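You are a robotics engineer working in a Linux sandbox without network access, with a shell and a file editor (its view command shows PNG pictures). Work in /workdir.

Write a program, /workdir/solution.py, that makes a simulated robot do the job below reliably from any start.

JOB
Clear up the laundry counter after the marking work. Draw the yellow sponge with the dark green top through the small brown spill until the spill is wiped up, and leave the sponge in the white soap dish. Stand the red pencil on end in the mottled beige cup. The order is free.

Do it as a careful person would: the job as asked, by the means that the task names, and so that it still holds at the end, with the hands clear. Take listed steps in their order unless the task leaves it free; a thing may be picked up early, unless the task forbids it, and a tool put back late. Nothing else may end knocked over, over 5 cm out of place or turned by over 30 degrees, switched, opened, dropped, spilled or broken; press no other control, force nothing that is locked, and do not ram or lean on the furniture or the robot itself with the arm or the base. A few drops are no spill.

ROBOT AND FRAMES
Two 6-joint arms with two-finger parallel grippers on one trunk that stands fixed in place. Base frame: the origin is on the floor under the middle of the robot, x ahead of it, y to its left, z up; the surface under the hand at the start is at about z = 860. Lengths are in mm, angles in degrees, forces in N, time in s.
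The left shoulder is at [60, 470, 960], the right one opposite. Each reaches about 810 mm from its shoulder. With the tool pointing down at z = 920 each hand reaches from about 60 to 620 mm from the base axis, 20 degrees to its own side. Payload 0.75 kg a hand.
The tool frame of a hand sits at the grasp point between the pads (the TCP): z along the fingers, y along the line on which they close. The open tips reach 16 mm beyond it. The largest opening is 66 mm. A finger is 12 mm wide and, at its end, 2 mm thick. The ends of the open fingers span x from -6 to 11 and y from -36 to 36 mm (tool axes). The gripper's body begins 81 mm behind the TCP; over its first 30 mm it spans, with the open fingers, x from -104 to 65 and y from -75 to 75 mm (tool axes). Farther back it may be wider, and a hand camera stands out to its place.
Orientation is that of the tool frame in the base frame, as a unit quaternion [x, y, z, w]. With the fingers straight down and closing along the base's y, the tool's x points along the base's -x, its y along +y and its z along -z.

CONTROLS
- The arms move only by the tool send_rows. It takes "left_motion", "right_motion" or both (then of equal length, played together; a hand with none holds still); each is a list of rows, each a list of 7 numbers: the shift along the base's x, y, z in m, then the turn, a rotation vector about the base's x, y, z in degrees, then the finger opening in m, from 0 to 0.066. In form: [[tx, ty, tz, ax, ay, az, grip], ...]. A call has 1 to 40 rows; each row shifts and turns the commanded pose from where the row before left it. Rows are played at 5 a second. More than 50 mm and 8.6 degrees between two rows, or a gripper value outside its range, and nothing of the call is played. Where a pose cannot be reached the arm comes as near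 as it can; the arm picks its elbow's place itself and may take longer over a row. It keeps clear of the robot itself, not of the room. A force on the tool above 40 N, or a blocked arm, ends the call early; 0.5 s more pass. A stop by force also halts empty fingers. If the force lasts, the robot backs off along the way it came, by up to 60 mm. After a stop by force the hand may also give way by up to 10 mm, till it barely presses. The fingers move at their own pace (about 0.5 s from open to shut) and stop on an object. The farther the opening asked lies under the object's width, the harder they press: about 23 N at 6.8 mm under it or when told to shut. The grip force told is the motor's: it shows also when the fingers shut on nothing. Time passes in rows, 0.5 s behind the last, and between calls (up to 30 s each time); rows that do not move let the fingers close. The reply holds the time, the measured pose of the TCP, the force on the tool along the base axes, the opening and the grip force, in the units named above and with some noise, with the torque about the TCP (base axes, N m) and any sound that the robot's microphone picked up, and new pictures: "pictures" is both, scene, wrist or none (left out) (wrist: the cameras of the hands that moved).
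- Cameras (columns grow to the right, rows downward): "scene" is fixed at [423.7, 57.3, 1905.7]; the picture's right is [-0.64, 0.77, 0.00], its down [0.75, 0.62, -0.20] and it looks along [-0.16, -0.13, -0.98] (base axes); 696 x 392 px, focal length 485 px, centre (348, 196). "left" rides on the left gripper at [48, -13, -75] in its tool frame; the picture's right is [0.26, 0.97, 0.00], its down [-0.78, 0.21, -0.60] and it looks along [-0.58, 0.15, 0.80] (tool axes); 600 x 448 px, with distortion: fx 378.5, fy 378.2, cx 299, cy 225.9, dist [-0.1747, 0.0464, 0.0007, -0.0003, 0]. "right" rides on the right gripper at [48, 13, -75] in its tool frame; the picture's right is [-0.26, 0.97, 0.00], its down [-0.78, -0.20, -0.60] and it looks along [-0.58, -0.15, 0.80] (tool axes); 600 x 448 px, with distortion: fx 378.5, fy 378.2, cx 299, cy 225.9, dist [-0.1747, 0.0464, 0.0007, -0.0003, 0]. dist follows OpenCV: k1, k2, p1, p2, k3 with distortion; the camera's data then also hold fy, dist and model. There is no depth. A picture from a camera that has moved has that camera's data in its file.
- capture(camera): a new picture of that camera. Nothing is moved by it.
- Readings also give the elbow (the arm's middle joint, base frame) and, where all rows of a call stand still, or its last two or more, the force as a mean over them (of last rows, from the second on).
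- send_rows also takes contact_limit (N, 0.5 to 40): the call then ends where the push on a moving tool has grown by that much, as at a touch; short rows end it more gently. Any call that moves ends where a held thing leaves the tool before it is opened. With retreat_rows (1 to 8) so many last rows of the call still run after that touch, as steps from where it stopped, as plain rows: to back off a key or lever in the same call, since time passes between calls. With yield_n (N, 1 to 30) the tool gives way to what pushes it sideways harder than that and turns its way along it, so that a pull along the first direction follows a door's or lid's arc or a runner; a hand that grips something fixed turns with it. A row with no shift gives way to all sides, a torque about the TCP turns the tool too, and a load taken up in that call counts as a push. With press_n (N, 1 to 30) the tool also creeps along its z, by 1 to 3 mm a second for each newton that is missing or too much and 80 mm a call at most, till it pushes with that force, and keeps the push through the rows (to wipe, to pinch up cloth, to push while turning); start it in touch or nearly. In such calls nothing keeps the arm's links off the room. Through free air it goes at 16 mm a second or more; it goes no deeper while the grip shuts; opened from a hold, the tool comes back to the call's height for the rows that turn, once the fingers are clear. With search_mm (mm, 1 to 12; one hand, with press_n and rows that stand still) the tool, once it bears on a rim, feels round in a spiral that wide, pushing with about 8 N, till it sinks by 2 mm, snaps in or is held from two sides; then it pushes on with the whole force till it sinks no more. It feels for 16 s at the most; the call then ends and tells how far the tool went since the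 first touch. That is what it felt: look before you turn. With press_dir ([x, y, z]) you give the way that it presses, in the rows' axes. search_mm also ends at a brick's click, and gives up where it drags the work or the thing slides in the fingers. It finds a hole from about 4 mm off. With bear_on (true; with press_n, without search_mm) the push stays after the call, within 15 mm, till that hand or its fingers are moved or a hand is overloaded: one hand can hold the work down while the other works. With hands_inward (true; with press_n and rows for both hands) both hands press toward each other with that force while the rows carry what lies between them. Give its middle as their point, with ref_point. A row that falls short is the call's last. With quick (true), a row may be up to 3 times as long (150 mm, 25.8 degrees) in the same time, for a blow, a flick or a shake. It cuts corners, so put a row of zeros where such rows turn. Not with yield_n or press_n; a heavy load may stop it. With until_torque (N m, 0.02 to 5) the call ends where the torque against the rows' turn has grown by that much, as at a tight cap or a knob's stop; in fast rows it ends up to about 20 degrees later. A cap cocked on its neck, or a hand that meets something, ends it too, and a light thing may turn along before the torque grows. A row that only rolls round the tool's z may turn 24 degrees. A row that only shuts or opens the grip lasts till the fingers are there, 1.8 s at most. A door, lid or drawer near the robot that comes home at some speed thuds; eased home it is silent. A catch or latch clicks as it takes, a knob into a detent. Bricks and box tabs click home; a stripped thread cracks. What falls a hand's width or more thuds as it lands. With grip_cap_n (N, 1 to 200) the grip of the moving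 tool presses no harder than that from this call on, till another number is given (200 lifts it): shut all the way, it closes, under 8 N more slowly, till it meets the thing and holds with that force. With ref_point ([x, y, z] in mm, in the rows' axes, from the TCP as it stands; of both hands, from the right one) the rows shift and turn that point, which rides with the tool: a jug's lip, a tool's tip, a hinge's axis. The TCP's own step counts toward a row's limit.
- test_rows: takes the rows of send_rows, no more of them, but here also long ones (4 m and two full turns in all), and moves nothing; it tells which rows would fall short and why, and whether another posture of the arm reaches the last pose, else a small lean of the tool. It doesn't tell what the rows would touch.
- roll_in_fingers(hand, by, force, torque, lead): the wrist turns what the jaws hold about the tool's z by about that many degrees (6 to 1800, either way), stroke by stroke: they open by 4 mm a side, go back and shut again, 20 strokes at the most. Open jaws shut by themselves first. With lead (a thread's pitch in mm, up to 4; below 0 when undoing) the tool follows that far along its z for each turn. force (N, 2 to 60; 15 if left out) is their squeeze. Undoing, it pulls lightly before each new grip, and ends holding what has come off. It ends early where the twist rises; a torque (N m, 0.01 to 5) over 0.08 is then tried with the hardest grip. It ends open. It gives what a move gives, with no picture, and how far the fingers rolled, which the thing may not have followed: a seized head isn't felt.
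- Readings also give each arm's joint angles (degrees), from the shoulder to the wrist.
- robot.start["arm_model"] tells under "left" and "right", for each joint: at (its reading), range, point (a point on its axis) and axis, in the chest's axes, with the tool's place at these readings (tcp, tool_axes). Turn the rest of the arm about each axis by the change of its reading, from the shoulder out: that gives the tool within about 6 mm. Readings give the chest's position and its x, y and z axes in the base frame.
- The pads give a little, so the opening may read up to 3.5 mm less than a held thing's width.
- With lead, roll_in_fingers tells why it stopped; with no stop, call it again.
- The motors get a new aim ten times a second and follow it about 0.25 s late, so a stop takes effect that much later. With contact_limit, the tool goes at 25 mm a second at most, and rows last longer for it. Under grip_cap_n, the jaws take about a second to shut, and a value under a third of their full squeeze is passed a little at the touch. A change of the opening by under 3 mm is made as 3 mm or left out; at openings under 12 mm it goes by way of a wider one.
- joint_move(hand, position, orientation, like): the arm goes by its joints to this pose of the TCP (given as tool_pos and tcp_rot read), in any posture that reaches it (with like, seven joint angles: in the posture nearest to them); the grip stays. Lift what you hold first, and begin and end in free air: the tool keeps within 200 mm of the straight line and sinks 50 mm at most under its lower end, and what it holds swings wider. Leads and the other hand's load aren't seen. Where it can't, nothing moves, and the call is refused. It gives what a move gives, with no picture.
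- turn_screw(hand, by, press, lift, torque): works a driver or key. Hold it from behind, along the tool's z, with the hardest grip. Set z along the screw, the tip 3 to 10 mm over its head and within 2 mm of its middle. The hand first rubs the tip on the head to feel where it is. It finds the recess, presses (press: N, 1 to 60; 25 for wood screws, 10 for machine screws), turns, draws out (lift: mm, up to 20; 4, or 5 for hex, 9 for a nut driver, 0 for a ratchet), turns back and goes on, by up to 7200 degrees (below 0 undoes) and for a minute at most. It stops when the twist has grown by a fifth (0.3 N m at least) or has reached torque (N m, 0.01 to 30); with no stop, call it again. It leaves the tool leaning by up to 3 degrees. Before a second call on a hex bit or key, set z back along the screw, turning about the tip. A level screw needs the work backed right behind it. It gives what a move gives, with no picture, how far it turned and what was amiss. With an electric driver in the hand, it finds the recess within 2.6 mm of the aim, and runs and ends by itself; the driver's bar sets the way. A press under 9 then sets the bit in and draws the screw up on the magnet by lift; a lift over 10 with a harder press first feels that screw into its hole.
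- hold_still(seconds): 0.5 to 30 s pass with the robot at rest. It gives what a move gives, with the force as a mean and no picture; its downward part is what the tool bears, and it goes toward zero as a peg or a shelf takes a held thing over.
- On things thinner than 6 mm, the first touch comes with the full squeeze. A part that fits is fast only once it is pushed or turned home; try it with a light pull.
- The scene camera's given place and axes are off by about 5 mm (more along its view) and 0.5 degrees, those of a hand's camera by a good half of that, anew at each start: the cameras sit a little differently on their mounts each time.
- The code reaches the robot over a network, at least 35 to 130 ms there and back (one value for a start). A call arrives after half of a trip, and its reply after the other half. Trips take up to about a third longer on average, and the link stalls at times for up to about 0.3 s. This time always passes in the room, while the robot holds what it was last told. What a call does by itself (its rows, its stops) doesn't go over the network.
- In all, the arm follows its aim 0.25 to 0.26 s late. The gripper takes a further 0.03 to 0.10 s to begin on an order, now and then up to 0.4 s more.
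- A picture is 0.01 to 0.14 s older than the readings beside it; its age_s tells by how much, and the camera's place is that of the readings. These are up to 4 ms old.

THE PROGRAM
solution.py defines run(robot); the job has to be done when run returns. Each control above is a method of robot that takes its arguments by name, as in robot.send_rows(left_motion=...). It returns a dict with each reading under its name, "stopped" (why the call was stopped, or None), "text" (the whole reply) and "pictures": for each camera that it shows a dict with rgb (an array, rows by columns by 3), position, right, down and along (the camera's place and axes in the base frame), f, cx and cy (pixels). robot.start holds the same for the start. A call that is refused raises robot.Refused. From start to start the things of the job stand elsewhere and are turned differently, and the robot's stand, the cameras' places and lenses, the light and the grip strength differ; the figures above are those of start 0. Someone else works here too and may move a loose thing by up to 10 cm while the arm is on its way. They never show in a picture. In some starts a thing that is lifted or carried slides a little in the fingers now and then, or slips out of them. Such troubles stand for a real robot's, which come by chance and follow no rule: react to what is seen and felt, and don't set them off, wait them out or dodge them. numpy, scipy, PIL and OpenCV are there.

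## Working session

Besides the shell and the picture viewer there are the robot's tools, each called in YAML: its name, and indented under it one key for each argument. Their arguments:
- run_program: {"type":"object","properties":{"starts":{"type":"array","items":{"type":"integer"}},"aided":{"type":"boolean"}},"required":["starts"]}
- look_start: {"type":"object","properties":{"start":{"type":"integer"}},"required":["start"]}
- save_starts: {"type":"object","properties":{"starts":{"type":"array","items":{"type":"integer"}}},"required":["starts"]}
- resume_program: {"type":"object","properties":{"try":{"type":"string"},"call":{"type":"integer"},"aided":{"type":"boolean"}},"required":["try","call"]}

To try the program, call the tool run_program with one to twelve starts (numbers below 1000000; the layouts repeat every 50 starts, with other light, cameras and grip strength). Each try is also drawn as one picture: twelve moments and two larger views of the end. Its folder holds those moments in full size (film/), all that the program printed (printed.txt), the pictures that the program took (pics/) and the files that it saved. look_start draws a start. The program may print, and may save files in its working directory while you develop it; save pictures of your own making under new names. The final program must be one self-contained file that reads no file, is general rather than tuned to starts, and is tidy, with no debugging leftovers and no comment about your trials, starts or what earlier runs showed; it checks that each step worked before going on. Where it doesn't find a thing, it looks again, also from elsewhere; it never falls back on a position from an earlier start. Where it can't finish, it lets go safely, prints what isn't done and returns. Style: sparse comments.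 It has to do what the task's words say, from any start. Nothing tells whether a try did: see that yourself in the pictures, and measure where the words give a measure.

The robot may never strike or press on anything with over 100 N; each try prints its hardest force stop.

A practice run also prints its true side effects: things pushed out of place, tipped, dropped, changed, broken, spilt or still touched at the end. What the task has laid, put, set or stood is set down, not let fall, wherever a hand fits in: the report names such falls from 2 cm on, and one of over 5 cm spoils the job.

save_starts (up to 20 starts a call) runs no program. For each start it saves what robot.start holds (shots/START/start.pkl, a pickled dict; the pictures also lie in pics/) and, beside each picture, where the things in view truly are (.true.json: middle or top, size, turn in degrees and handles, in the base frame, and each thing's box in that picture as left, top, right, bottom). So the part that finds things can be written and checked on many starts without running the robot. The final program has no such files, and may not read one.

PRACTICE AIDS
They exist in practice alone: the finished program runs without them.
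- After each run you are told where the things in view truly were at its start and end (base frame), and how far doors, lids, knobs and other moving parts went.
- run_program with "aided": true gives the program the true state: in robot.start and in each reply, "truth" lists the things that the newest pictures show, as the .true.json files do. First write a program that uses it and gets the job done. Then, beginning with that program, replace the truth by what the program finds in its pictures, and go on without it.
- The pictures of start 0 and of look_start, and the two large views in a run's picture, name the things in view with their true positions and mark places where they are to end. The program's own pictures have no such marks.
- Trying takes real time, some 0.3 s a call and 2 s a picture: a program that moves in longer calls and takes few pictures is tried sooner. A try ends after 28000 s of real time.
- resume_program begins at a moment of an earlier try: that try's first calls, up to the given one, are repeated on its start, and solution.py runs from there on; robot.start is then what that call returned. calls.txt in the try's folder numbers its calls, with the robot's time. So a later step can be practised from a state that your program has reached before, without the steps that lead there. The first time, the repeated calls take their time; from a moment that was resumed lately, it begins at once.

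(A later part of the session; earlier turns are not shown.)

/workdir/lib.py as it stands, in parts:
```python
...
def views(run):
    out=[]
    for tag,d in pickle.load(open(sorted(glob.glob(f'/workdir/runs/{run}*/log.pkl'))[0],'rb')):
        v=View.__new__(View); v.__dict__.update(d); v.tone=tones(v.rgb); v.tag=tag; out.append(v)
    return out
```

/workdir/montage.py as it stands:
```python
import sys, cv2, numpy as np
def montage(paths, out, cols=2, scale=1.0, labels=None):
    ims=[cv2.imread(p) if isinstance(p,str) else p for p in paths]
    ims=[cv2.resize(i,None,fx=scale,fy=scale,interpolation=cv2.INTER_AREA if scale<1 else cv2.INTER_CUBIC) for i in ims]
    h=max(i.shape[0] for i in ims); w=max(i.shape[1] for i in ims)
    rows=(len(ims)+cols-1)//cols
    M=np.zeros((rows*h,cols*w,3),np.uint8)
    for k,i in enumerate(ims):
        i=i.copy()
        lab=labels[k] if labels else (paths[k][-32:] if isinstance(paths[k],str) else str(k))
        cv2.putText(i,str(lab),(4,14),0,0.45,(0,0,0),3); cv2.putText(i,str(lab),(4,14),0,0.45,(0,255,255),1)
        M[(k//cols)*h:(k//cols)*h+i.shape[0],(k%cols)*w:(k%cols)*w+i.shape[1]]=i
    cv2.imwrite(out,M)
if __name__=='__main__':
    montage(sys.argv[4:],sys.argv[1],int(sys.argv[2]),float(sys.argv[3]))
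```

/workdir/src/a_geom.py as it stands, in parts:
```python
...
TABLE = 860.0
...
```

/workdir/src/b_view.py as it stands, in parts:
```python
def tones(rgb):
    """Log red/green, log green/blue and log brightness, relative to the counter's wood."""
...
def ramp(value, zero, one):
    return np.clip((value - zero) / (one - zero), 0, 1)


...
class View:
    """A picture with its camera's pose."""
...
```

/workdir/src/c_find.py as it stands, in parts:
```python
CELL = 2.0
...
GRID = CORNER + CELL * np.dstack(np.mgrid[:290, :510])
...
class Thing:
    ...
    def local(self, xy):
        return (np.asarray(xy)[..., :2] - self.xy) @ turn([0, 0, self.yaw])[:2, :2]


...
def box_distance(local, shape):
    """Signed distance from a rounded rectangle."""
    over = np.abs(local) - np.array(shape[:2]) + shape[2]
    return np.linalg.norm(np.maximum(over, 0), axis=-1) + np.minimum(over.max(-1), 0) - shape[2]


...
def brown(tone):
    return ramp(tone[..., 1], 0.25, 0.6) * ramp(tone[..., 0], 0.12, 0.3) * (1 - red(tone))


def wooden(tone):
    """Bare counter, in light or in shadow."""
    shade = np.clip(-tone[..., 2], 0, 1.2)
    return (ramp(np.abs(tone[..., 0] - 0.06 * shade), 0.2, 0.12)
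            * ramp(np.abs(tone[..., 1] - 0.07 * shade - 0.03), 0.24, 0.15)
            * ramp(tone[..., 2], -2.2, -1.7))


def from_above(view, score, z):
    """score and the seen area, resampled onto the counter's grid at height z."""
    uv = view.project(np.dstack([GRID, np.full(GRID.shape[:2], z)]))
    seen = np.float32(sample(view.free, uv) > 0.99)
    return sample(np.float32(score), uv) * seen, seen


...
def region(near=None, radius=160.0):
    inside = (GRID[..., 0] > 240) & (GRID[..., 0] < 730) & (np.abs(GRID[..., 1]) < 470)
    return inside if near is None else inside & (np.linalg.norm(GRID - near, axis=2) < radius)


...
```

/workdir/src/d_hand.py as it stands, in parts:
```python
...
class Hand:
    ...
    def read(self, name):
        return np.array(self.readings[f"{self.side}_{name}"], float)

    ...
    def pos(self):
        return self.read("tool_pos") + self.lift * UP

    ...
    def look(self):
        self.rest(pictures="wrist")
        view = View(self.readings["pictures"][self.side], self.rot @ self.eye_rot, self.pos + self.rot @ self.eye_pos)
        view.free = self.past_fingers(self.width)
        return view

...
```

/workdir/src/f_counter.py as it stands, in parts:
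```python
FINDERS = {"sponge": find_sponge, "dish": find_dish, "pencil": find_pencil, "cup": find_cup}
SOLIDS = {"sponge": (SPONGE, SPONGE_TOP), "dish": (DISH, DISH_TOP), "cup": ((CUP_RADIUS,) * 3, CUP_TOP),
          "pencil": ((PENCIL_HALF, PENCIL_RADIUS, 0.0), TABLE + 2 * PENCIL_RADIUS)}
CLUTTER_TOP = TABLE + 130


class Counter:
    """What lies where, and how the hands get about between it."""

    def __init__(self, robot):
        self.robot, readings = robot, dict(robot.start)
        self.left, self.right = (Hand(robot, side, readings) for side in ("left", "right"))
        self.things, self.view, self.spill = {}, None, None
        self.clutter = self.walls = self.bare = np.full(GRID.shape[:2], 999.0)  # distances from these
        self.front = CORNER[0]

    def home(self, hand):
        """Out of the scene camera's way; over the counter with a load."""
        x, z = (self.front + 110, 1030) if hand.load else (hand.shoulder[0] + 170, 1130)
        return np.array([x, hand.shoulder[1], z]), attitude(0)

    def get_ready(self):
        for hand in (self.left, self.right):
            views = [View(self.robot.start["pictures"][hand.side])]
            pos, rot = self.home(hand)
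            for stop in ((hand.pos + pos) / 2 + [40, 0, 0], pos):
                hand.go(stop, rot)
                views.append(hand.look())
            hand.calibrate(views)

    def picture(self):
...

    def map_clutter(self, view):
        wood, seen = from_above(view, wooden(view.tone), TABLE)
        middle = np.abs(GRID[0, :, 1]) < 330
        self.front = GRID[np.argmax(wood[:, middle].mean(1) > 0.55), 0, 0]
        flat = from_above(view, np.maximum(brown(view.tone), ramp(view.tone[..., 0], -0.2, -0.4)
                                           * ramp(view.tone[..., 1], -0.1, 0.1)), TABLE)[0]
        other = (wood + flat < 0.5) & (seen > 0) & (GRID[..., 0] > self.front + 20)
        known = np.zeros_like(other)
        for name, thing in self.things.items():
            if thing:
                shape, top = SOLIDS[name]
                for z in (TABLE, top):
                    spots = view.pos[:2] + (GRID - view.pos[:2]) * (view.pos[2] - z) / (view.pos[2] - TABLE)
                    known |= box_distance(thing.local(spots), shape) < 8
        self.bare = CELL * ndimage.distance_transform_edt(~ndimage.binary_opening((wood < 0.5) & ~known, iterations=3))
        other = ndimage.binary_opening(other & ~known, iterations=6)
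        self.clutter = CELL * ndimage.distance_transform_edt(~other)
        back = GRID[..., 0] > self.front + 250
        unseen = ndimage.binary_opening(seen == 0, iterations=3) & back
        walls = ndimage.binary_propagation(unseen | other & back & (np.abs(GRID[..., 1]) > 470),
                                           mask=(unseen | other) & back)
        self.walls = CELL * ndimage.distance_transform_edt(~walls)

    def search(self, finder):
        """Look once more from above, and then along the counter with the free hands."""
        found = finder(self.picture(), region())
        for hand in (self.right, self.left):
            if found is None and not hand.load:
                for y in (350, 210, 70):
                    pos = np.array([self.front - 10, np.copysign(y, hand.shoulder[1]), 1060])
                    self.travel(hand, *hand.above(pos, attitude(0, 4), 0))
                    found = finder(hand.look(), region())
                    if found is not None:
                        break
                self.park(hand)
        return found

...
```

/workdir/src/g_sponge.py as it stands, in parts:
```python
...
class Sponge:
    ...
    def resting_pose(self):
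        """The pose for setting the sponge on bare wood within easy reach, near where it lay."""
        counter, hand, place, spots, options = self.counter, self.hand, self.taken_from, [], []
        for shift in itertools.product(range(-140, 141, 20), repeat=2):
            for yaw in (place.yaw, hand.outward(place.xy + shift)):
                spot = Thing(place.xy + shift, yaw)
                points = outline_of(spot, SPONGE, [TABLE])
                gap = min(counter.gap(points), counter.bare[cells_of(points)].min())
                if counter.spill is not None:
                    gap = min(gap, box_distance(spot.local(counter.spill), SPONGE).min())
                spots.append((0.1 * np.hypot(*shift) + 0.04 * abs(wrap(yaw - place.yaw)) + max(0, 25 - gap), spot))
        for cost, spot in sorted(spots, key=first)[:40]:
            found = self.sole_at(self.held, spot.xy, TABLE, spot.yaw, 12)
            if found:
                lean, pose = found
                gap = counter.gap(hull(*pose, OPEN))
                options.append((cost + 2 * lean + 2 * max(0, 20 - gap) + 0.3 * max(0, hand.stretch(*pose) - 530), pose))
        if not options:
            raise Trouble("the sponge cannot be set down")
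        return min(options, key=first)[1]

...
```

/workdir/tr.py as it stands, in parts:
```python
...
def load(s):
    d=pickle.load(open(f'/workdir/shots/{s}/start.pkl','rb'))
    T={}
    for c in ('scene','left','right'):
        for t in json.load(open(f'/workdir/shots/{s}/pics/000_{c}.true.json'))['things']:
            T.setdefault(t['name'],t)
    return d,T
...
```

```bash
cd /workdir && cat src/h_pencil.py src/w_run.py exp/dbg.py exp/full.py lib.py ev.py m.py mz.py s1.py k2.py
```

```text
PINCH, GRIP_AT = 30.0, 40.0  # the opening round the pencil, and how far from its middle it is held
HANG = PENCIL_HALF + GRIP_AT
HOVER, BOTTOM = 32.0, CUP_FLOOR + 2 - CUP_TOP  # heights of its lower end over the cup's rim
PAD = np.array([3.0, 0.0, TIP - PENCIL_RADIUS])


class Standing:
    """The left hand takes the pencil near one end and swings it upright; the right one watches it go in."""
    task = "standing the pencil in the cup"

    def __init__(self, counter):
        self.counter, self.hand, self.watcher = counter, counter.left, counter.right
        self.held = self.taken_from = None
        self.stood = False

    def grasp(self, pencil):
        """The best pose with the fingertips on the counter and the pencil's long end under the camera."""
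        hand, options = self.hand, []
        for yaw in (pencil.yaw, pencil.yaw + 180):
            spot = at(pencil.xy, TABLE + PENCIL_RADIUS) + GRIP_AT * toward(yaw)
            for pitch in (0, -15):
                for roll in (0, 12, -12):
                    rot = turn(roll * toward(yaw)) @ attitude(yaw, pitch)
                    found = hand.lean_to_reach(spot + 10 * UP - rot @ PAD, rot, spot, 32)
                    if found:
                        rot = found[1][1]
                        pos = spot - rot @ PAD
                        pos[2] += TABLE - (pos + fingers(2 * PENCIL_RADIUS) @ rot.T)[:, 2].min()
                        gap = self.counter.gap(hull(pos, rot, PINCH), ("pencil",))
                        cost = (2 * max(0, 20 - gap) + 60 * abs(rot[2, 1]) + 0.3 * abs(yaw_pitch(rot)[1] + 5)
                                + max(0, self.counter.front + 20 - spot[0]) + 0.04 * abs(wrap(yaw - hand.outward(spot)))
                                + 0.04 * abs(wrap(yaw - yaw_pitch(hand.rot)[0])))
                        options.append((cost, (pos, rot)))
        if not options:
            raise Trouble("the pencil is out of reach")
        return min(options, key=first)[1]

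    def sight(self):
        hand, guess = self.hand, self.counter.find("pencil")
        pos, rot = self.grasp(guess)
        points = outline_of(guess, (PENCIL_HALF, 15.0, 0.0), (TABLE,))
        view = self.counter.vantage(hand, points, at(guess.xy, TABLE + 110), attitude(yaw_pitch(rot)[0], 0), 30)
        pencil = find_pencil(view, region(guess.xy, 60))
        if not pencil:
            raise Trouble("the pencil is not where it was")
        self.counter.shift_all(pencil.xy - guess.xy)
        self.counter.things["pencil"] = pencil
        pos, rot = self.grasp(pencil)
        self.counter.travel(hand, *hand.above(pos, rot, 38), ("pencil",))
        pencil = fit_pencil(hand.look(), pencil, yaw_pitch(rot)[0])
        if not pencil:
            raise Trouble("the pencil is not where it was")
        self.counter.things["pencil"] = pencil
        return pencil

    def touch_down(self, pos, rot):
        """Aim a little under the counter; the soft joints make a light touch of that."""
        hand = self.hand
        hand.settle(*hand.above(pos, rot, 20), tolerance=2.5, tries=3)
        for beyond in (8, 14, 20, 26):
            hand.go(pos - beyond * UP, rot, step=6)
            if hand.pos[2] > pos[2] - beyond + 4:
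                return
        raise Trouble("the fingers did not reach the counter")

    def take(self):
        hand = self.hand
        self.taken_from = self.grasp(self.sight())
        hand.grip = PINCH
        self.touch_down(*self.taken_from)
        hand.set_grip(0, 3)
        if not (hand.holds and 6 < hand.width < 12):
            raise Trouble("the fingers missed the pencil")
        self.hold(-toward(yaw_pitch(hand.rot)[0]))
        self.counter.things["pencil"] = None
        hand.go(*hand.above(hand.pos, hand.rot, 25), step=10)

    def hold(self, way):
        """Note the way in which the long end points from the fingers."""
        self.held = way @ self.hand.rot
        self.hand.load = [PAD + np.linspace(HANG - 2 * PENCIL_HALF, HANG, 14)[:, None] * self.held]

    def let_go(self):
        self.held, self.hand.load = None, []
        self.hand.set_grip(PINCH, 4)

    def put_back(self):
        hand, (pos, rot) = self.hand, self.taken_from
        way = rot @ self.held
        rot = turn(np.degrees(np.arcsin(-way[2])) * toward(heading(way) - 90)) @ rot
        self.counter.travel(hand, *hand.above(pos, rot, 30))
        hand.go(pos - 3 * UP, rot, step=6)
        self.let_go()

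    def upright(self, rim, yaw, slant, heights):
        """Poses with the pencil's end at heights over the rim, on a slanting line through the middle of the cup."""
        rot = attitude(yaw, 90 - slant - np.degrees(np.arctan2(self.held[2], self.held[0])))
        way = rot @ self.held
        return [(rim - 40 * UP + way * ((z + 40) / way[2] - HANG) - rot @ PAD, rot) for z in heights]

    def approach(self, rim):
        """The heading and slant with which the pencil goes into the cup."""
        hand, options = self.hand, []
        for swing, slant in itertools.product(range(-80, 81, 10), (0, 6, 12, 18)):
            yaw = hand.outward(rim) + swing
            poses = self.upright(rim, yaw, slant, (HOVER + 15, 0, BOTTOM))
            postures = [hand.posture(*pose) for pose in poses]
            if min(map(hand.kin.margin, postures)) > 8 and all(hand.reaches(*pose) for pose in poses):
                points = hull(*poses[-1], PINCH)
                gap = min(self.counter.gap(points, ("cup",)), points[:, 2].min() - TABLE)
                bend, twist = min(joints[4] for joints in postures), max(abs(joints[3]) for joints in postures)
                cost = (0.5 * slant + max(0, yaw_pitch(poses[0][1])[1] - 86) + 2 * max(0, 35 - gap) + max(0, 35 - bend)
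                        + 0.1 * (abs(swing) + twist) + 0.3 * max(0, 90 - wrap(self.watcher.outward(rim) - yaw)))
                options.append((cost, yaw, slant))
        if not options:
            raise Trouble("the cup is out of reach")
        return min(options)[1:]

    def posts(self, cup):
        """Two poses from which the watching hand sees the cup and the pencil over it."""
        watcher, busy = self.watcher, hull(self.hand.pos, self.hand.rot, PINCH)
        busy, aim, options = np.vstack([busy, busy - 100 * UP]), at(cup.xy, CUP_TOP + 25), []
        for swing in range(-40, 41, 10):
            yaw = watcher.outward(cup.xy) + swing
            for distance, pitch in itertools.product(range(300, 560, 20), (22, 30, 38)):
                rot = attitude(yaw, pitch)
                pos = aim - distance * rot @ watcher.eye_rot[:, 2] - rot @ watcher.eye_pos
                if watcher.reaches(pos, rot):
                    points = hull(pos, rot, OPEN)
                    apart = np.linalg.norm(points[::3, None] - busy[::3], axis=2).min()
                    if apart > 70 and self.counter.gap(points) > 30:
                        hidden = max(0, 65 - abs(wrap(yaw - yaw_pitch(self.hand.rot)[0])))
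                        options.append((distance + 2 * pitch + 10 * hidden + 0.3 * abs(swing), swing, (pos, rot)))
                        break
        pairs = [(a[0] + b[0], [a[2], b[2]]) for a in options for b in options if b[1] - a[1] >= 30]
        if not pairs:
            raise Trouble("there is no place to look from")
        return min(pairs, key=first)[1]

    def watch(self, post):
        """The watching hand's view from a post, and the cup in it."""
        self.counter.travel(self.watcher, *post)
        view, guess = self.watcher.look(), self.counter.things["cup"]
        cup = fit_cup(view, guess)
        if not cup or np.linalg.norm(cup.xy - guess.xy) > 45:
            raise Trouble("the cup is not where it was")
        return view, cup

    def line_up(self):
        """Bring the pencil over the cup; the way in, and the cup as the watching hand sees it."""
        hand, counter, cup = self.hand, self.counter, self.counter.find("cup")
        rim = at(cup.xy, CUP_TOP)
        yaw, slant = self.approach(rim)
        counter.travel(hand, *self.upright(rim, yaw, slant, [HOVER])[0])
        posts = self.posts(cup)
        for _ in range(4):
            sights = [self.watch(post) for post in posts]
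            seen = hanging_pencil([seen_from_cup(*sight) for sight in sights])
            if not hand.holds:
                raise Trouble("the pencil left the fingers")
            if seen:
                end, way = seen
                self.hold(way)
                rim = hand.pos + hand.rot @ PAD + HANG * way - end
                over, *way_in = self.upright(rim, yaw, slant, (HOVER, 12, BOTTOM))
                near = np.linalg.norm((over[0] - hand.pos)[:2]) < 24 and np.linalg.norm(turn_of(over[1] @ hand.rot.T)) < 9
                hand.play(hand.line([(hand.pos + max(0, 15 - end[2]) * UP, hand.rot), over], 12))
                if near:
                    return way_in, sights[-1][1]
        raise Trouble("the pencil could not be lined up with the cup")

    def run(self):
        hand = self.hand
        if not hand.load:
            self.take()
        (mouth, bottom), cup = self.line_up()
        hand.settle(*mouth, tolerance=2.5, tries=3)
        if hand.go(*bottom, step=7) or not pencil_in_cup(self.watcher.look(), cup):
            hand.go(*hand.above(*mouth, 25), step=12)
            raise Trouble("the pencil did not go into the cup")
        hand.settle(*bottom, tolerance=2.5, tries=2)
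        self.let_go()
        hand.go(*hand.above(hand.pos - 55 * toward(yaw_pitch(hand.rot)[0]), hand.rot, 25), step=10)
        self.stood = pencil_in_cup(self.watcher.look(), cup)

    def done(self):
        pencil, cup = self.counter.things["pencil"], self.counter.find("cup")
        if self.hand.load or pencil and (not self.taken_from or np.linalg.norm(pencil.xy - cup.xy) > 80):
            self.stood = False
        elif not self.stood:
            self.stood = pencil_in_cup(*self.watch(self.posts(cup)[1]))
            self.counter.park(self.watcher)
        return self.stood

    def recover(self, last):
        if self.hand.load and self.hand.holds:
            if not last:
                return
            self.put_back()
        self.let_go()
        self.counter.withdraw(self.hand)


def attempt(step, *arguments):
    """The step's result, or None where it ran into trouble."""
    try:
        return step(*arguments) or False
    except Trouble as trouble:
        print(f"Trouble: {trouble}.")


def see_to(chore, tries=6):
    """Work at a chore till a fresh look at the counter shows it done."""
    for left in range(tries, -1, -1):
        if attempt(chore.counter.survey) is None:
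            continue
        done = attempt(chore.done)
        if done or not left:
            return bool(done)
        if done is not None and attempt(chore.run) is None:
            attempt(chore.recover, left == 1)
    return False


def run(robot):
    counter = Counter(robot)
    attempt(counter.get_ready)
    sponge = Sponge(counter)
    for chore in (Wiping(sponge), Stowing(sponge), Standing(counter)):
        if not see_to(chore):
            print(f"Not done: {chore.task}.")


import pickle, traceback
np.set_printoptions(precision=1,suppress=True,linewidth=200)
LOG=[]; OUT=[]
def note(*a): OUT.append(' '.join(map(str,a)))
def keep(tag,v,**extra):
    v.__dict__.update(extra); LOG.append((tag,v))
def truth(rd,name): return [t for t in rd.get('truth',[]) if t['name']==name]
class Spy:
    def __init__(s,r): s.r=r; s.start=r.start; s.Refused=r.Refused; s.calls=[]
    def __getattr__(s,n):
        f=getattr(s.r,n)
        def g(**k):
            o=f(**k); s.calls.append((n,k,{a:b for a,b in o.items() if a!='pictures'}))
            odd=[(a,o[a]) for a in o if 'reach' in a or 'clear' in a or 'short' in a]
            if odd or o.get('stopped'): (note if 'left the tool' in str(o.get('stopped')) else print)('   !!',len(s.calls),str(odd)[:150],str(o.get('stopped'))[:110])
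            return o
        return g
    def save(s):
        pickle.dump(({a:b for a,b in s.start.items() if a!='pictures'},s.calls),open('calls.pkl','wb'))
        pickle.dump([(t,{k:x for k,x in v.__dict__.items() if k!='tone'}) for t,v in LOG],open('log.pkl','wb'))
        open('notes.txt','w').write('\n'.join(OUT)+'\n')
def caller(): return '/'.join(f.name for f in traceback.extract_stack()[-5:-2])
_look=Hand.look
def _l(self):
    v=_look(self); keep(caller(),v,truth=self.readings.get('truth'),tool=(self.pos,self.rot),eye=(self.eye_pos,self.eye_rot),side=self.side)
    note(len(LOG)-1,'call',len(self.robot.calls),LOG[-1][0],self.side,self.pos,np.round(yaw_pitch(self.rot)),self.width,self.read('gripper_force')); return v
Hand.look=_l
_picture=Counter.picture
def _p(self):
    v=_picture(self); keep('scene',v); note(len(LOG)-1,'call',len(self.robot.calls),'scene'); return v
Counter.picture=_p
def _wrap(name):
    f=globals()[name]
    def g(*a,**k):
        r=f(*a,**k)
        if name=='fit_held' and r: note('     held shift',(r.centre-a[1])@a[2],turn_of(a[2].T@r.rot),round(r.score,2))
        else: note('    ',name,r and {k:np.round(x,2) for k,x in r.__dict__.items() if k not in('rot','xy' if hasattr(r,'centre') else '')})
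        return r
    globals()[name]=g
for _n in [n for n in list(globals()) if n.startswith('fit_') and n!='fit_outline']: _wrap(_n)
_play=Hand.play
def _pl(self,poses,**k):
    C=_C[0] if _C else None
    if C is not None:
        pts=[hull(*p,self.grip,self.load) for p in poses]
        w=min(C.walls[cells_of(p)].min() for p in pts); c=min(np.maximum(C.clutter[cells_of(p)],p[:,2]-CLUTTER_TOP).min() for p in pts)
        if min(w,c)<8: note('   ROOM',caller(),self.side,'walls %.0f clutter %.0f'%(w,c))
    return _play(self,poses,**k)
Hand.play=_pl
_C=[]
_init=Counter.__init__
def _i(self,r): _init(self,r); _C.append(self)
Counter.__init__=_i


_run=run
def run(robot):
    robot=Spy(robot)
    try: _run(robot)
    finally:
        robot.save(); print('calls',len(robot.calls))
def _trace(cls,name):
    f=getattr(cls,name)
    def g(self,*a,**k):
        note('>>',cls.__name__,name,'call',len(self.counter.robot.calls) if hasattr(self,'counter') else len(self.robot.calls))
        if name in('nudge','search'): print('  *',name)
        r=f(self,*a,**k)
        if name=='done': note('   done ->',r)
        return r
    setattr(cls,name,g)
for _c,_ns in ((Wiping,'run done'),(Stowing,'run done seat nudge'),(Standing,'run done take line_up put_back recover'),(Sponge,'take let_go put_back recover'),(Counter,'search')):
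    for _n in _ns.split(): _trace(_c,_n)
_attempt=attempt
def attempt(step,*a):
    def g(*a):
        try: return step(*a)
        except Trouble as t: note('TROUBLE',t); raise
    return _attempt(g,*a)
import glob,pickle,json,sys
exec(''.join(open(f).read() for f in sorted(glob.glob('/workdir/src/[a-w]_*.py'))))
from montage import montage
np.set_printoptions(precision=1,suppress=True,linewidth=200)
def loadpic(path):
    d=json.load(open(path.replace('.png','.json'))); d['rgb']=cv2.imread(path)[...,::-1].copy(); return d
def views(run):
    out=[]
    for tag,d in pickle.load(open(sorted(glob.glob(f'/workdir/runs/{run}*/log.pkl'))[0],'rb')):
        v=View.__new__(View); v.__dict__.update(d); v.tone=tones(v.rgb); v.tag=tag; out.append(v)
    return out
"""summary of runs: troubles, rooms, last lines"""
import sys,glob,re
for r in sorted(glob.glob(f'runs/{sys.argv[1]}*')):
    L=open(r+'/notes.txt').read().split('\n')
    print('==',r)
    for i,l in enumerate(L):
        if 'ROOM' in l or 'TROUBLE' in l or 'None' in l and 'fit_held' not in l or 'nudge' in l: print('  ',i,l[:150])
        if 'seat' in l and 'right' in l: print('  ',i,re.sub(r'np.float64|array','',L[i+1])[:150])
from lib import *
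ims=[];L=[]
for a in sys.argv[3:]:
    run,_,sel=a.partition(':'); log=pickle.load(open(sorted(glob.glob(f'runs/{run}*/log.pkl'))[0],'rb'))
    for k in (eval(sel) if sel else range(len(log))):
        tag,d=log[k]; im=d['rgb'][...,::-1].copy()
        for u in d.get('dbg',[]): cv2.circle(im,tuple(np.int32(np.clip(u,-999,2000)*16)),24,(255,0,255),-1,16,4)
        ims.append(im); L.append(f'{run[-7:]} {k} {tag}')
montage(ims,'tmp/m.png',int(sys.argv[1]),float(sys.argv[2]),L)
"""crops round the fitted outline: mz.py cols zoom RUN:[idx].."""
from lib import *
ims=[];L=[]; z=float(sys.argv[2])
for a in sys.argv[3:]:
    run,_,sel=a.partition(':'); log=pickle.load(open(sorted(glob.glob(f'runs/{run}*/log.pkl'))[0],'rb'))
    for k in eval(sel):
        tag,d=log[k]; c=np.int32(np.clip((d['dbg'].max(0)+d['dbg'].min(0))/2,[130,130],[470,318]))-130
        im=cv2.resize(d['rgb'][c[1]:c[1]+260,c[0]:c[0]+260,::-1],None,fx=z,fy=z,interpolation=cv2.INTER_CUBIC)
        for u in d['dbg']: cv2.circle(im,tuple(np.int32(np.clip(((u-c)+0.5)*z-0.5,-999,2000)*16)),20,(255,0,255),-1,16,4)
        ims.append(im); L.append(f'{run[-7:]} {k}')
montage(ims,'tmp/m.png',int(sys.argv[1]),1,L)
from lib import *
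ims=[];L=[]
for a in sys.argv[1:]:
    vs=[v for v in views(a) if v.tag=='scene']
    sp=find_spill(vs[0],region()); c=sp.mean(0); print(a,c,len(sp)*4)
    uv=vs[0].project(at(c,TABLE)).astype(int)
    for k,v in enumerate(vs):
        im=v.rgb[uv[1]-35:uv[1]+35,uv[0]-35:uv[0]+35,::-1]
        ims.append(cv2.resize(im,None,fx=4,fy=4,interpolation=cv2.INTER_NEAREST)); L.append(f'{a} {k}')
        t=sample(v.tone,v.project(np.c_[sp,np.full(len(sp),TABLE)])[None])[0]
        print('  ',k,np.percentile(t,[10,50,90],axis=0).T.round(2).tolist())
montage(ims,'tmp/m.png',4,1,L)
from lib import *
st,calls=pickle.load(open(f'runs/{sys.argv[1]}/calls.pkl','rb')); side=sys.argv[4] if len(sys.argv)>4 else 'right'
sh=np.array([60,-470 if side=='right' else 470,960])
for i,(n,k,r) in list(enumerate(calls,1))[int(sys.argv[2]):int(sys.argv[3])]:
    if side+'_tool_pos' not in r: continue
    R=Rotation.from_quat(r[side+'_tcp_rot']).as_matrix(); p=np.array(r[side+'_tool_pos'])
    print(i,len(k.get(side+'_motion',[])),p.round(),'w%.0f'%np.linalg.norm(p-200*R[:,2]-sh),np.array(r[side+'_joint angles'])[[0,1,3,4,5,6]].round(),'tip%.0f'%(p+R@[8,0,16])[2],np.array(r[side+'_ft_force']).round(),(r['stopped'] or '')[8:20])
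```

```bash
cd /workdir && ls runs | tail -20 && python3 ev.py 023 | head -120 && cat tr.py && cat p1.py
```

```text
019_start19
019_start20
019_start3
020_start17
020_start2
020_start20
020_start5
021_start24
021_start9
022_start0
022_start24
022_start7
023_start0
023_start1
023_start16
023_start25
023_start29
023_start37
023_start4
023_start7
== runs/023_start0
   47      fit_sponge {'yaw': (107.44), 'score': (1.0), 'centre': ([ 611.3, -252.5,  891.5]), 'tilt': ([-1.4, -0.1, -0. ])}
== runs/023_start1
   71      fit_dish None
   72 TROUBLE the dish is not where it was
   95      fit_sponge {'yaw': (134.88), 'score': (1.0), 'centre': ([ 546.7, -105.2,  893.3]), 'tilt': ([ 0.1, -0. , -0. ])}
   108 TROUBLE the fingers missed the pencil
== runs/023_start16
   67      fit_sponge {'yaw': (157.12), 'score': (1.0), 'centre': ([574.1, -92.9, 893.8]), 'tilt': ([-0.4, -0.4, -0. ])}
   83 TROUBLE the cup is not where it was
   92 TROUBLE the cup is not where it was
== runs/023_start25
   9    ROOM glance/vantage/travel right walls 0 clutter 151
   12    ROOM glance/vantage/travel right walls 0 clutter 133
   15    ROOM g/take/travel right walls 0 clutter 146
   16    ROOM run/g/take right walls 0 clutter 135
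   17    ROOM take/settle/go right walls 4 clutter 135
   18    ROOM take/settle/go right walls 4 clutter 135
   20    ROOM g/take/go right walls 2 clutter 126
   31    ROOM survey/park/travel right walls 0 clutter 140
   39    ROOM glance/vantage/travel right walls 0 clutter 78
   42    ROOM glance/vantage/travel right walls 0 clutter 44
   44      fit_dish None
   45 TROUBLE the dish is not where it was
   47    ROOM recover/withdraw/go right walls 0 clutter 46
   48    ROOM survey/park/travel right walls 0 clutter 54
   49 TROUBLE the arm was stopped on its way
   50    ROOM survey/park/travel right walls 0 clutter 85
   51 TROUBLE the arm was stopped on its way
   52    ROOM survey/park/travel right walls 0 clutter 109
   57    ROOM glance/vantage/travel right walls 0 clutter 78
   60    ROOM glance/vantage/travel right walls 0 clutter 44
   62      fit_dish None
   63 TROUBLE the dish is not where it was
   65    ROOM recover/withdraw/go right walls 0 clutter 44
   66    ROOM survey/park/travel right walls 0 clutter 56
   67 TROUBLE the arm was stopped on its way
   68    ROOM survey/park/travel right walls 0 clutter 105
   73    ROOM glance/vantage/travel right walls 0 clutter 78
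   76    ROOM glance/vantage/travel right walls 0 clutter 42
   80    ROOM glance/vantage/travel right walls 0 clutter 54
   87    ROOM g/run/travel right walls 0 clutter 56
   90    ROOM run/settle/go right walls 0 clutter 52
   91    ROOM run/settle/go right walls 0 clutter 52
   92    ROOM run/settle/go right walls 0 clutter 52
   93    ROOM run/settle/go right walls 0 clutter 52
   94    ROOM run/settle/go right walls 0 clutter 52
   95    ROOM run/settle/go right walls 0 clutter 52
   96    ROOM g/run/go right walls 0 clutter 52
   97    ROOM run/settle/go right walls 0 clutter 52
   98    ROOM run/settle/go right walls 0 clutter 52
   100    ROOM run/g/let_go right walls 0 clutter 55
   104    ROOM g/seat/travel right walls 0 clutter 64
   104 26 call 99 run/g/seat right [ 574.4 -202.1  954. ] [89. 20.] 66.0 0.1
   105      fit_sponge {'yaw': (93.38), 'score': (1.0), 'centre': ([ 593.7, -108.7,  893.3]), 'tilt': ([-0.1,  0.2, -0. ])}
   107    ROOM survey/park/travel right walls 0 clutter 90
== runs/023_start29
   52      fit_sponge {'yaw': (93.6), 'score': (1.0), 'centre': ([ 607. , -152. ,  894.2]), 'tilt': ([-0.9,  3.1, -0. ])}
== runs/023_start37
   49      fit_sponge {'yaw': (71.09), 'score': (1.0), 'centre': ([ 625.7, -122.8,  893.6]), 'tilt': ([ 0.2, -0.2, -0. ])}
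== runs/023_start4
   47      fit_sponge {'yaw': (115.6), 'score': (1.0), 'centre': ([ 579. , -127.2,  893.2]), 'tilt': ([-1.1,  2.8,  0. ])}
== runs/023_start7
   48      fit_sponge {'yaw': (168.78), 'score': (1.0), 'centre': ([ 636.9, -192.1,  894.2]), 'tilt': ([-0.2, -0.7, -0. ])}
import json,pickle,numpy as np,os
def load(s):
    d=pickle.load(open(f'/workdir/shots/{s}/start.pkl','rb'))
    T={}
    for c in ('scene','left','right'):
        for t in json.load(open(f'/workdir/shots/{s}/pics/000_{c}.true.json'))['things']:
            T.setdefault(t['name'],t)
    return d,T
STARTS=sorted(int(s) for s in os.listdir('/workdir/shots'))
if __name__=='__main__':
  for s in STARTS:
    d,T=load(s)
    o=f"{s:2d} "
    sp=T.get('sponge')
    if sp:
        c=np.array(sp['corners']); e=c[1]-c[0]; e2=c[2]-c[1]
        o+=f"sp {sp['centre']} {np.linalg.norm(e):.0f}x{np.linalg.norm(e2):.0f} y{np.degrees(np.arctan2(e[1],e[0]))%180:.0f} t{sp['top_z']} | "
    for n in ('soap dish','eye pencil','brush cup'):
        t=T.get(n)
        o+= f"{n[:4]} {[int(x) for x in t['centre']]} {[int(x) for x in t['size']]} y{t['yaw']:.0f} | " if t else 'none | '
    u=T.get('ultrasonic cleaner')
    if u: o+=f"us {u['centre']} {u['yaw']}"
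    print(o)
  for s in STARTS:
    d,T=load(s); p=d['pictures']['scene']
    print(s,d['left_tool_pos'],d['right_tool_pos'],d['chest position'],p['position'],p['along'],p['f'],p['rgb'].shape, d['pictures']['left']['f'], d['arm_model']['left']['point'][1], set(T)-{'sponge','soap dish','eye pencil','brush cup','ultrasonic cleaner','ultrasonic cleaner lid','ultrasonic cleaner start button'})
from lib import *
from tr import *
import time
class R:
    def __init__(s,d): s.start=d
def w(h,p): return np.linalg.norm(p[0]-200*p[1][:,2]-h.shoulder)
def one(s):
    d,T=load(s); C=Counter(R(d)); v=View(d['pictures']['scene']); C.left.hide(v); C.right.hide(v)
    C.view=v; v.free[:]=1
    N={'sponge':'sponge','dish':'soap dish','pencil':'eye pencil','cup':'brush cup'}
    C.things={n:f(v,region()) or Thing(T[N[n]]['centre'],T[N[n]]['yaw']) for n,f in FINDERS.items()}
    C.front=280 if T['sponge']['centre'][0]<340 or True else 330
    S=Sponge(C); W=Wiping(S); W.done(); t=time.time()
    costs=pitch_costs(FIRM[0],lambda held:W.strokes(C.spill,held))
    e=S.best_entry(C.things['sponge'],FIRM[0],costs); p=round(yaw_pitch(e[-1][1])[1])
    o=f"{s:2d} wipe p{p} "
    for a in(-7,7):
        c,ends=W.strokes(C.spill,grip_on(p,FIRM[0]),a)
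        o+=f"c{c:.0f} "+(' '.join(f"{yaw_pitch(q[1])[1]:.0f}/{w(C.right,q):.0f}" for q in ends) if ends else 'NONE')+' '
    St=Stowing(S); costs=pitch_costs(LIGHT[0],lambda held:St.pose(C.things['dish'],held))
    e=S.best_entry(C.things['sponge'],LIGHT[0],costs); p=round(yaw_pitch(e[-1][1])[1])
    c,q=St.pose(C.things['dish'],grip_on(p,LIGHT[0]))
    o+=f"| dish p{p} c{c:.0f} {yaw_pitch(q[1])[1]:.0f} r{np.degrees(np.arcsin(q[1][2,1])):.0f}/{w(C.right,q):.0f} "
    P=Standing(C); g=P.grasp(C.things['pencil']); o+=f"| pen {yaw_pitch(g[1])[1]:.0f} roll{np.degrees(np.arcsin(g[1][2,1])):.0f} {w(C.left,g):.0f} "
    P.held=-toward(yaw_pitch(g[1])[0])@g[1]; rim=at(C.things['cup'].xy,CUP_TOP); y,sl=P.approach(rim)
    pose=P.upright(rim,y,sl,[HOVER])[0]
    C.left.readings['left_tool_pos']=pose[0]; C.left.readings['left_tcp_rot']=Rotation.from_matrix(pose[1]).as_quat()
    try: po=P.posts(C.things['cup']); o+=f"sl{sl} posts "+' '.join(f"{np.linalg.norm(q[0]-rim):.0f}/{yaw_pitch(q[1])[1]:.0f}" for q in po)
    except Trouble as e: o+=str(e)
    return o+f' t{time.time()-t:.1f}'
if __name__=='__main__':
    import multiprocessing as mp
    with mp.Pool(2) as P:
        for o in P.imap(one,STARTS): print(o)
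```

```bash
cd /workdir && cat > w1.py <<'EOF'
from lib import *
vs=views('023_start25')
for i,v in enumerate(vs[:8]): print(i,v.tag)
montage([v.rgb[...,::-1] for v in vs[:6]],'tmp/m.png',3,1,[f'{i} {v.tag}' for i,v in enumerate(vs[:6])])
EOF
python3 w1.py; python3 tr.py | head -40 | sed 's/.*us /us /' | awk '{print NR-1, $0}' | column -c 200; cat shots/25/pics/000_scene.true.json | head -c 2500
```

```text
0 attempt/g/get_ready
1 attempt/g/get_ready
2 attempt/g/get_ready
3 attempt/g/get_ready
4 scene
5 sight/glance/vantage
6 sight/glance/vantage
7 g/take/measure
{"time_s": 0.0, "things": [{"name": "sponge", "centre": [496.0, -44.0, 876.0], "corners": [[522.0, 3.0, 863.0], [462.0, -2.0, 878.0], [470.0, -91.0, 863.0], [530.0, -86.0, 863.0]], "top_z": 892.0, "box": [403, 263, 456, 324]}, {"name": "soap dish", "centre": [596.0, -112.0, 868.0], "size": [110.0, 80.0, 16.0], "yaw": -88.0, "tilt": 0, "foot_top_z": [860.0, 876.0], "box": [463, 279, 522, 345]}, {"name": "eye pencil", "centre": [364.0, 77.0, 864.0], "size": [9.0, 130.0, 9.0], "yaw": -180.0, "tilt": 0, "foot_top_z": [860.0, 869.0], "box": [331, 229, 350, 277]}, {"name": "brush cup", "centre": [385.0, 263.0, 905.0], "size": [72.0, 70.0, 90.0], "yaw": 65.0, "tilt": 0, "foot_top_z": [860.0, 950.0], "box": [303, 139, 340, 190]}, {"name": "ultrasonic cleaner start button", "centre": [521.0, 370.0, 909.0], "handles": [[521.0, 370.0, 912.0]], "moves": "slides", "axis": [0.0, 0.0, -1.0], "now": -0.0, "shut_open": [0.0, 4.0], "box": [364, 100, 372, 109]}, {"name": "ultrasonic cleaner lid", "centre": [608.0, 410.0, 984.0], "handles": [[536.0, 410.0, 984.0]], "moves": "turns", "axis": [0.0, 1.0, 0.0], "pivot": [676.0, 410.0, 982.0], "now": -0.0, "shut_open": [0.0, 105.0], "box": [364, 26, 444, 89]}, {"name": "green wiping cloth",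 "centre": [412.0, -372.0, 863.0], "corners": [[313.0, -268.0, 863.0], [307.0, -466.0, 863.0], [506.0, -472.0, 864.0], [512.0, -275.0, 865.0]], "top_z": 865.0, "own_corners": [[313.0, -268.0, 863.0], [307.0, -466.0, 863.0], [506.0, -472.0, 864.0], [512.0, -275.0, 865.0]], "lies_open": 1.0}, {"name": "ultrasonic cleaner", "centre": [592.0, 410.0, 920.0], "size": [150.0, 180.0, 121.0], "yaw": -90.0, "tilt": 0, "foot_top_z": [860.0, 981.0], "box": [344, 54, 441, 128]}]}bash: column: command not found
```

View /workdir/tmp/m.png

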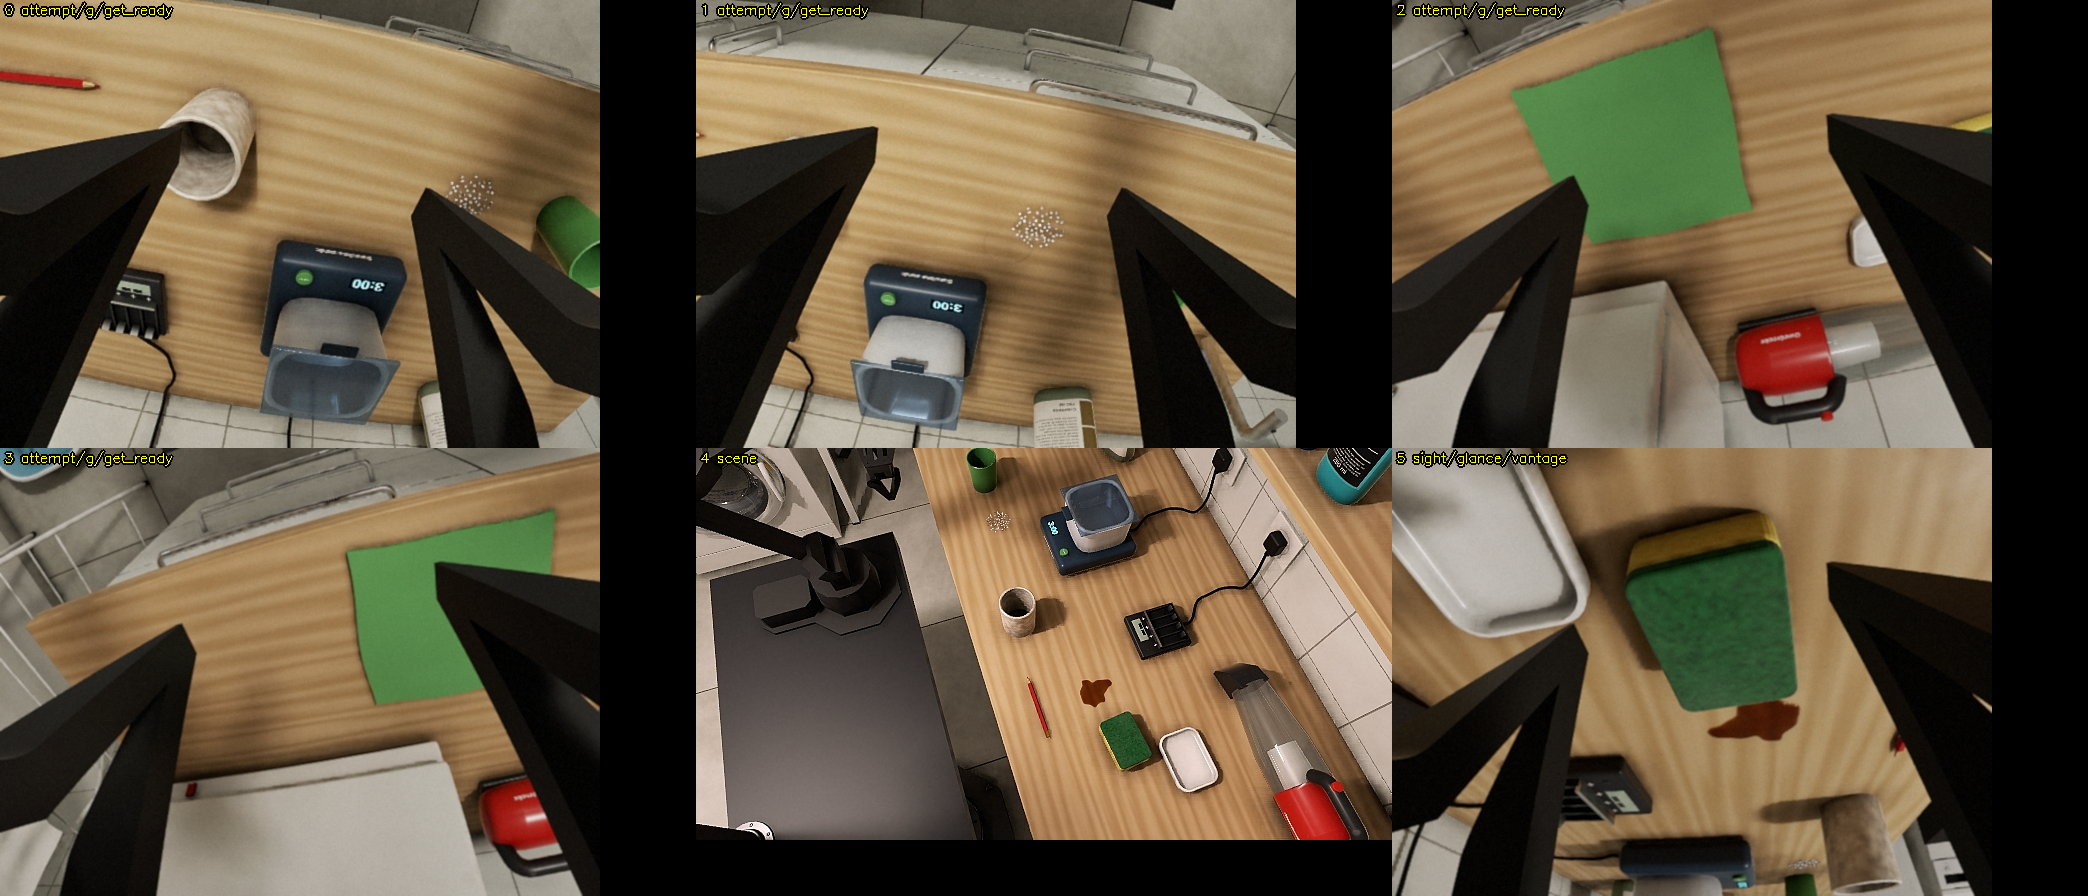

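```bash
cd /workdir && python3 - <<'EOF'
import re
p='src/f_counter.py'; s=open(p).read()
s=s.replace('''CLUTTER_TOP = TABLE + 130

''','''CLUTTER_TOP = TABLE + 130


def ground(view):
    """Maps of where a view shows bare wood, where nothing higher than a cloth or a stain, and what it shows at all."""
    tone = view.tone
    flat = np.maximum(brown(tone), ramp(tone[..., 0], -0.2, -0.4) * ramp(tone[..., 1], -0.1, 0.1))
    wood, seen = from_above(view, wooden(tone), TABLE)
    return np.array([wood, wood + from_above(view, flat, TABLE)[0], seen]) > 0.5


def distance_from(mask):
    """Signed distance in mm."""
    if not mask.any():
        return np.full(mask.shape, 999.0)
    return CELL * (ndimage.distance_transform_edt(~mask) - ndimage.distance_transform_edt(mask))

''')
s=s.replace('''        self.clutter = self.walls = self.bare = np.full(GRID.shape[:2], 999.0)  # distances from these
''','''        self.glimpsed = np.zeros((3, *GRID.shape[:2]), bool)  # the ground as the hands saw it
        self.clutter = self.walls = self.covered = distance_from(self.glimpsed[0])
''')
s=s.replace('''                views.append(hand.look())
''','''                views.append(hand.look())
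                self.glimpsed |= ground(views[-1])
''')
a=s.index('    def map_clutter'); b=s.index('    def search')
s=s[:a]+'''    def map_clutter(self, view):
        """What reaches the map's edge or an unseen part at the back counts as a wall; all else as lower."""
        maps = ground(view)
        wood, flat, seen = np.where(maps[2], maps, self.glimpsed)
        self.front = GRID[np.argmax(maps[0][:, np.abs(GRID[0, :, 1]) < 330].mean(1) > 0.55), 0, 0]
        known = np.zeros_like(seen)
        for name, thing in self.things.items():
            if thing:
                shape, top = SOLIDS[name]
                for z in (TABLE, top):
                    spots = view.pos[:2] + (GRID - view.pos[:2]) * (view.pos[2] - z) / (view.pos[2] - TABLE)
                    known |= box_distance(thing.local(spots), shape) < 8
        other = ndimage.binary_opening(seen & ~flat & ~known & (GRID[..., 0] > self.front + 20), iterations=6)
        back = GRID[..., 0] > self.front + 250
        unseen = ndimage.binary_opening(~seen, iterations=6) & back
        walls = ndimage.binary_propagation(unseen | other & back & (np.abs(GRID[..., 1]) > 470),
                                           mask=(unseen | other) & back)
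        self.covered = distance_from(ndimage.binary_opening(~wood & ~known, iterations=3))
        self.clutter, self.walls = distance_from(other), distance_from(walls)

'''+s[b:]
open(p,'w').write(s)
p='src/g_sponge.py'; s=open(p).read()
s=s.replace('counter.bare[','counter.covered[')
open(p,'w').write(s)
EOF
cat > w2.py <<'EOF'
from lib import *
import os
ims=[];L=[]
for r in sorted(sum([glob.glob(f'runs/{a}*') for a in sys.argv[1:]],[])):
    vs=views(os.path.basename(r)+'/')  if False else None
    log=pickle.load(open(r+'/log.pkl','rb')); vs=[]
    for tag,d in log[:5]:
        v=View.__new__(View); v.__dict__.update(d); v.tone=tones(v.rgb); vs.append(v)
    C=Counter.__new__(Counter); C.glimpsed=np.any([ground(v) for v in vs[:4]],0); v=vs[4]
    C.things={n:f(v,region()) for n,f in FINDERS.items()}; C.map_clutter(v)
    im=np.dstack([from_above(v,v.rgb[...,k],TABLE)[0] for k in (2,1,0)]); seen=from_above(v,v.free,TABLE)[1]>0
    for w in vs[:4]:
        i2=np.dstack([from_above(w,w.rgb[...,k],TABLE)[0] for k in (2,1,0)]); s2=(from_above(w,w.free,TABLE)[1]>0)&~seen
        im[s2]=i2[s2]; seen|=s2
    im=np.uint8(im); im[np.abs(C.clutter)<=2]=(0,255,255); im[np.abs(C.walls)<=2]=(255,0,255); im[(C.walls<0)&(np.indices(seen.shape).sum(0)%10==0)]=(255,0,255)
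    ims.append(np.ascontiguousarray(im[::-1,::-1])); L.append(r[5:]+' front %d'%C.front)
montage(ims,'tmp/m.png',3,1.25,L)
EOF
python3 w2.py 023 022_start24 021_start9 020_start17 020_start2
```

```text
(no output)
```

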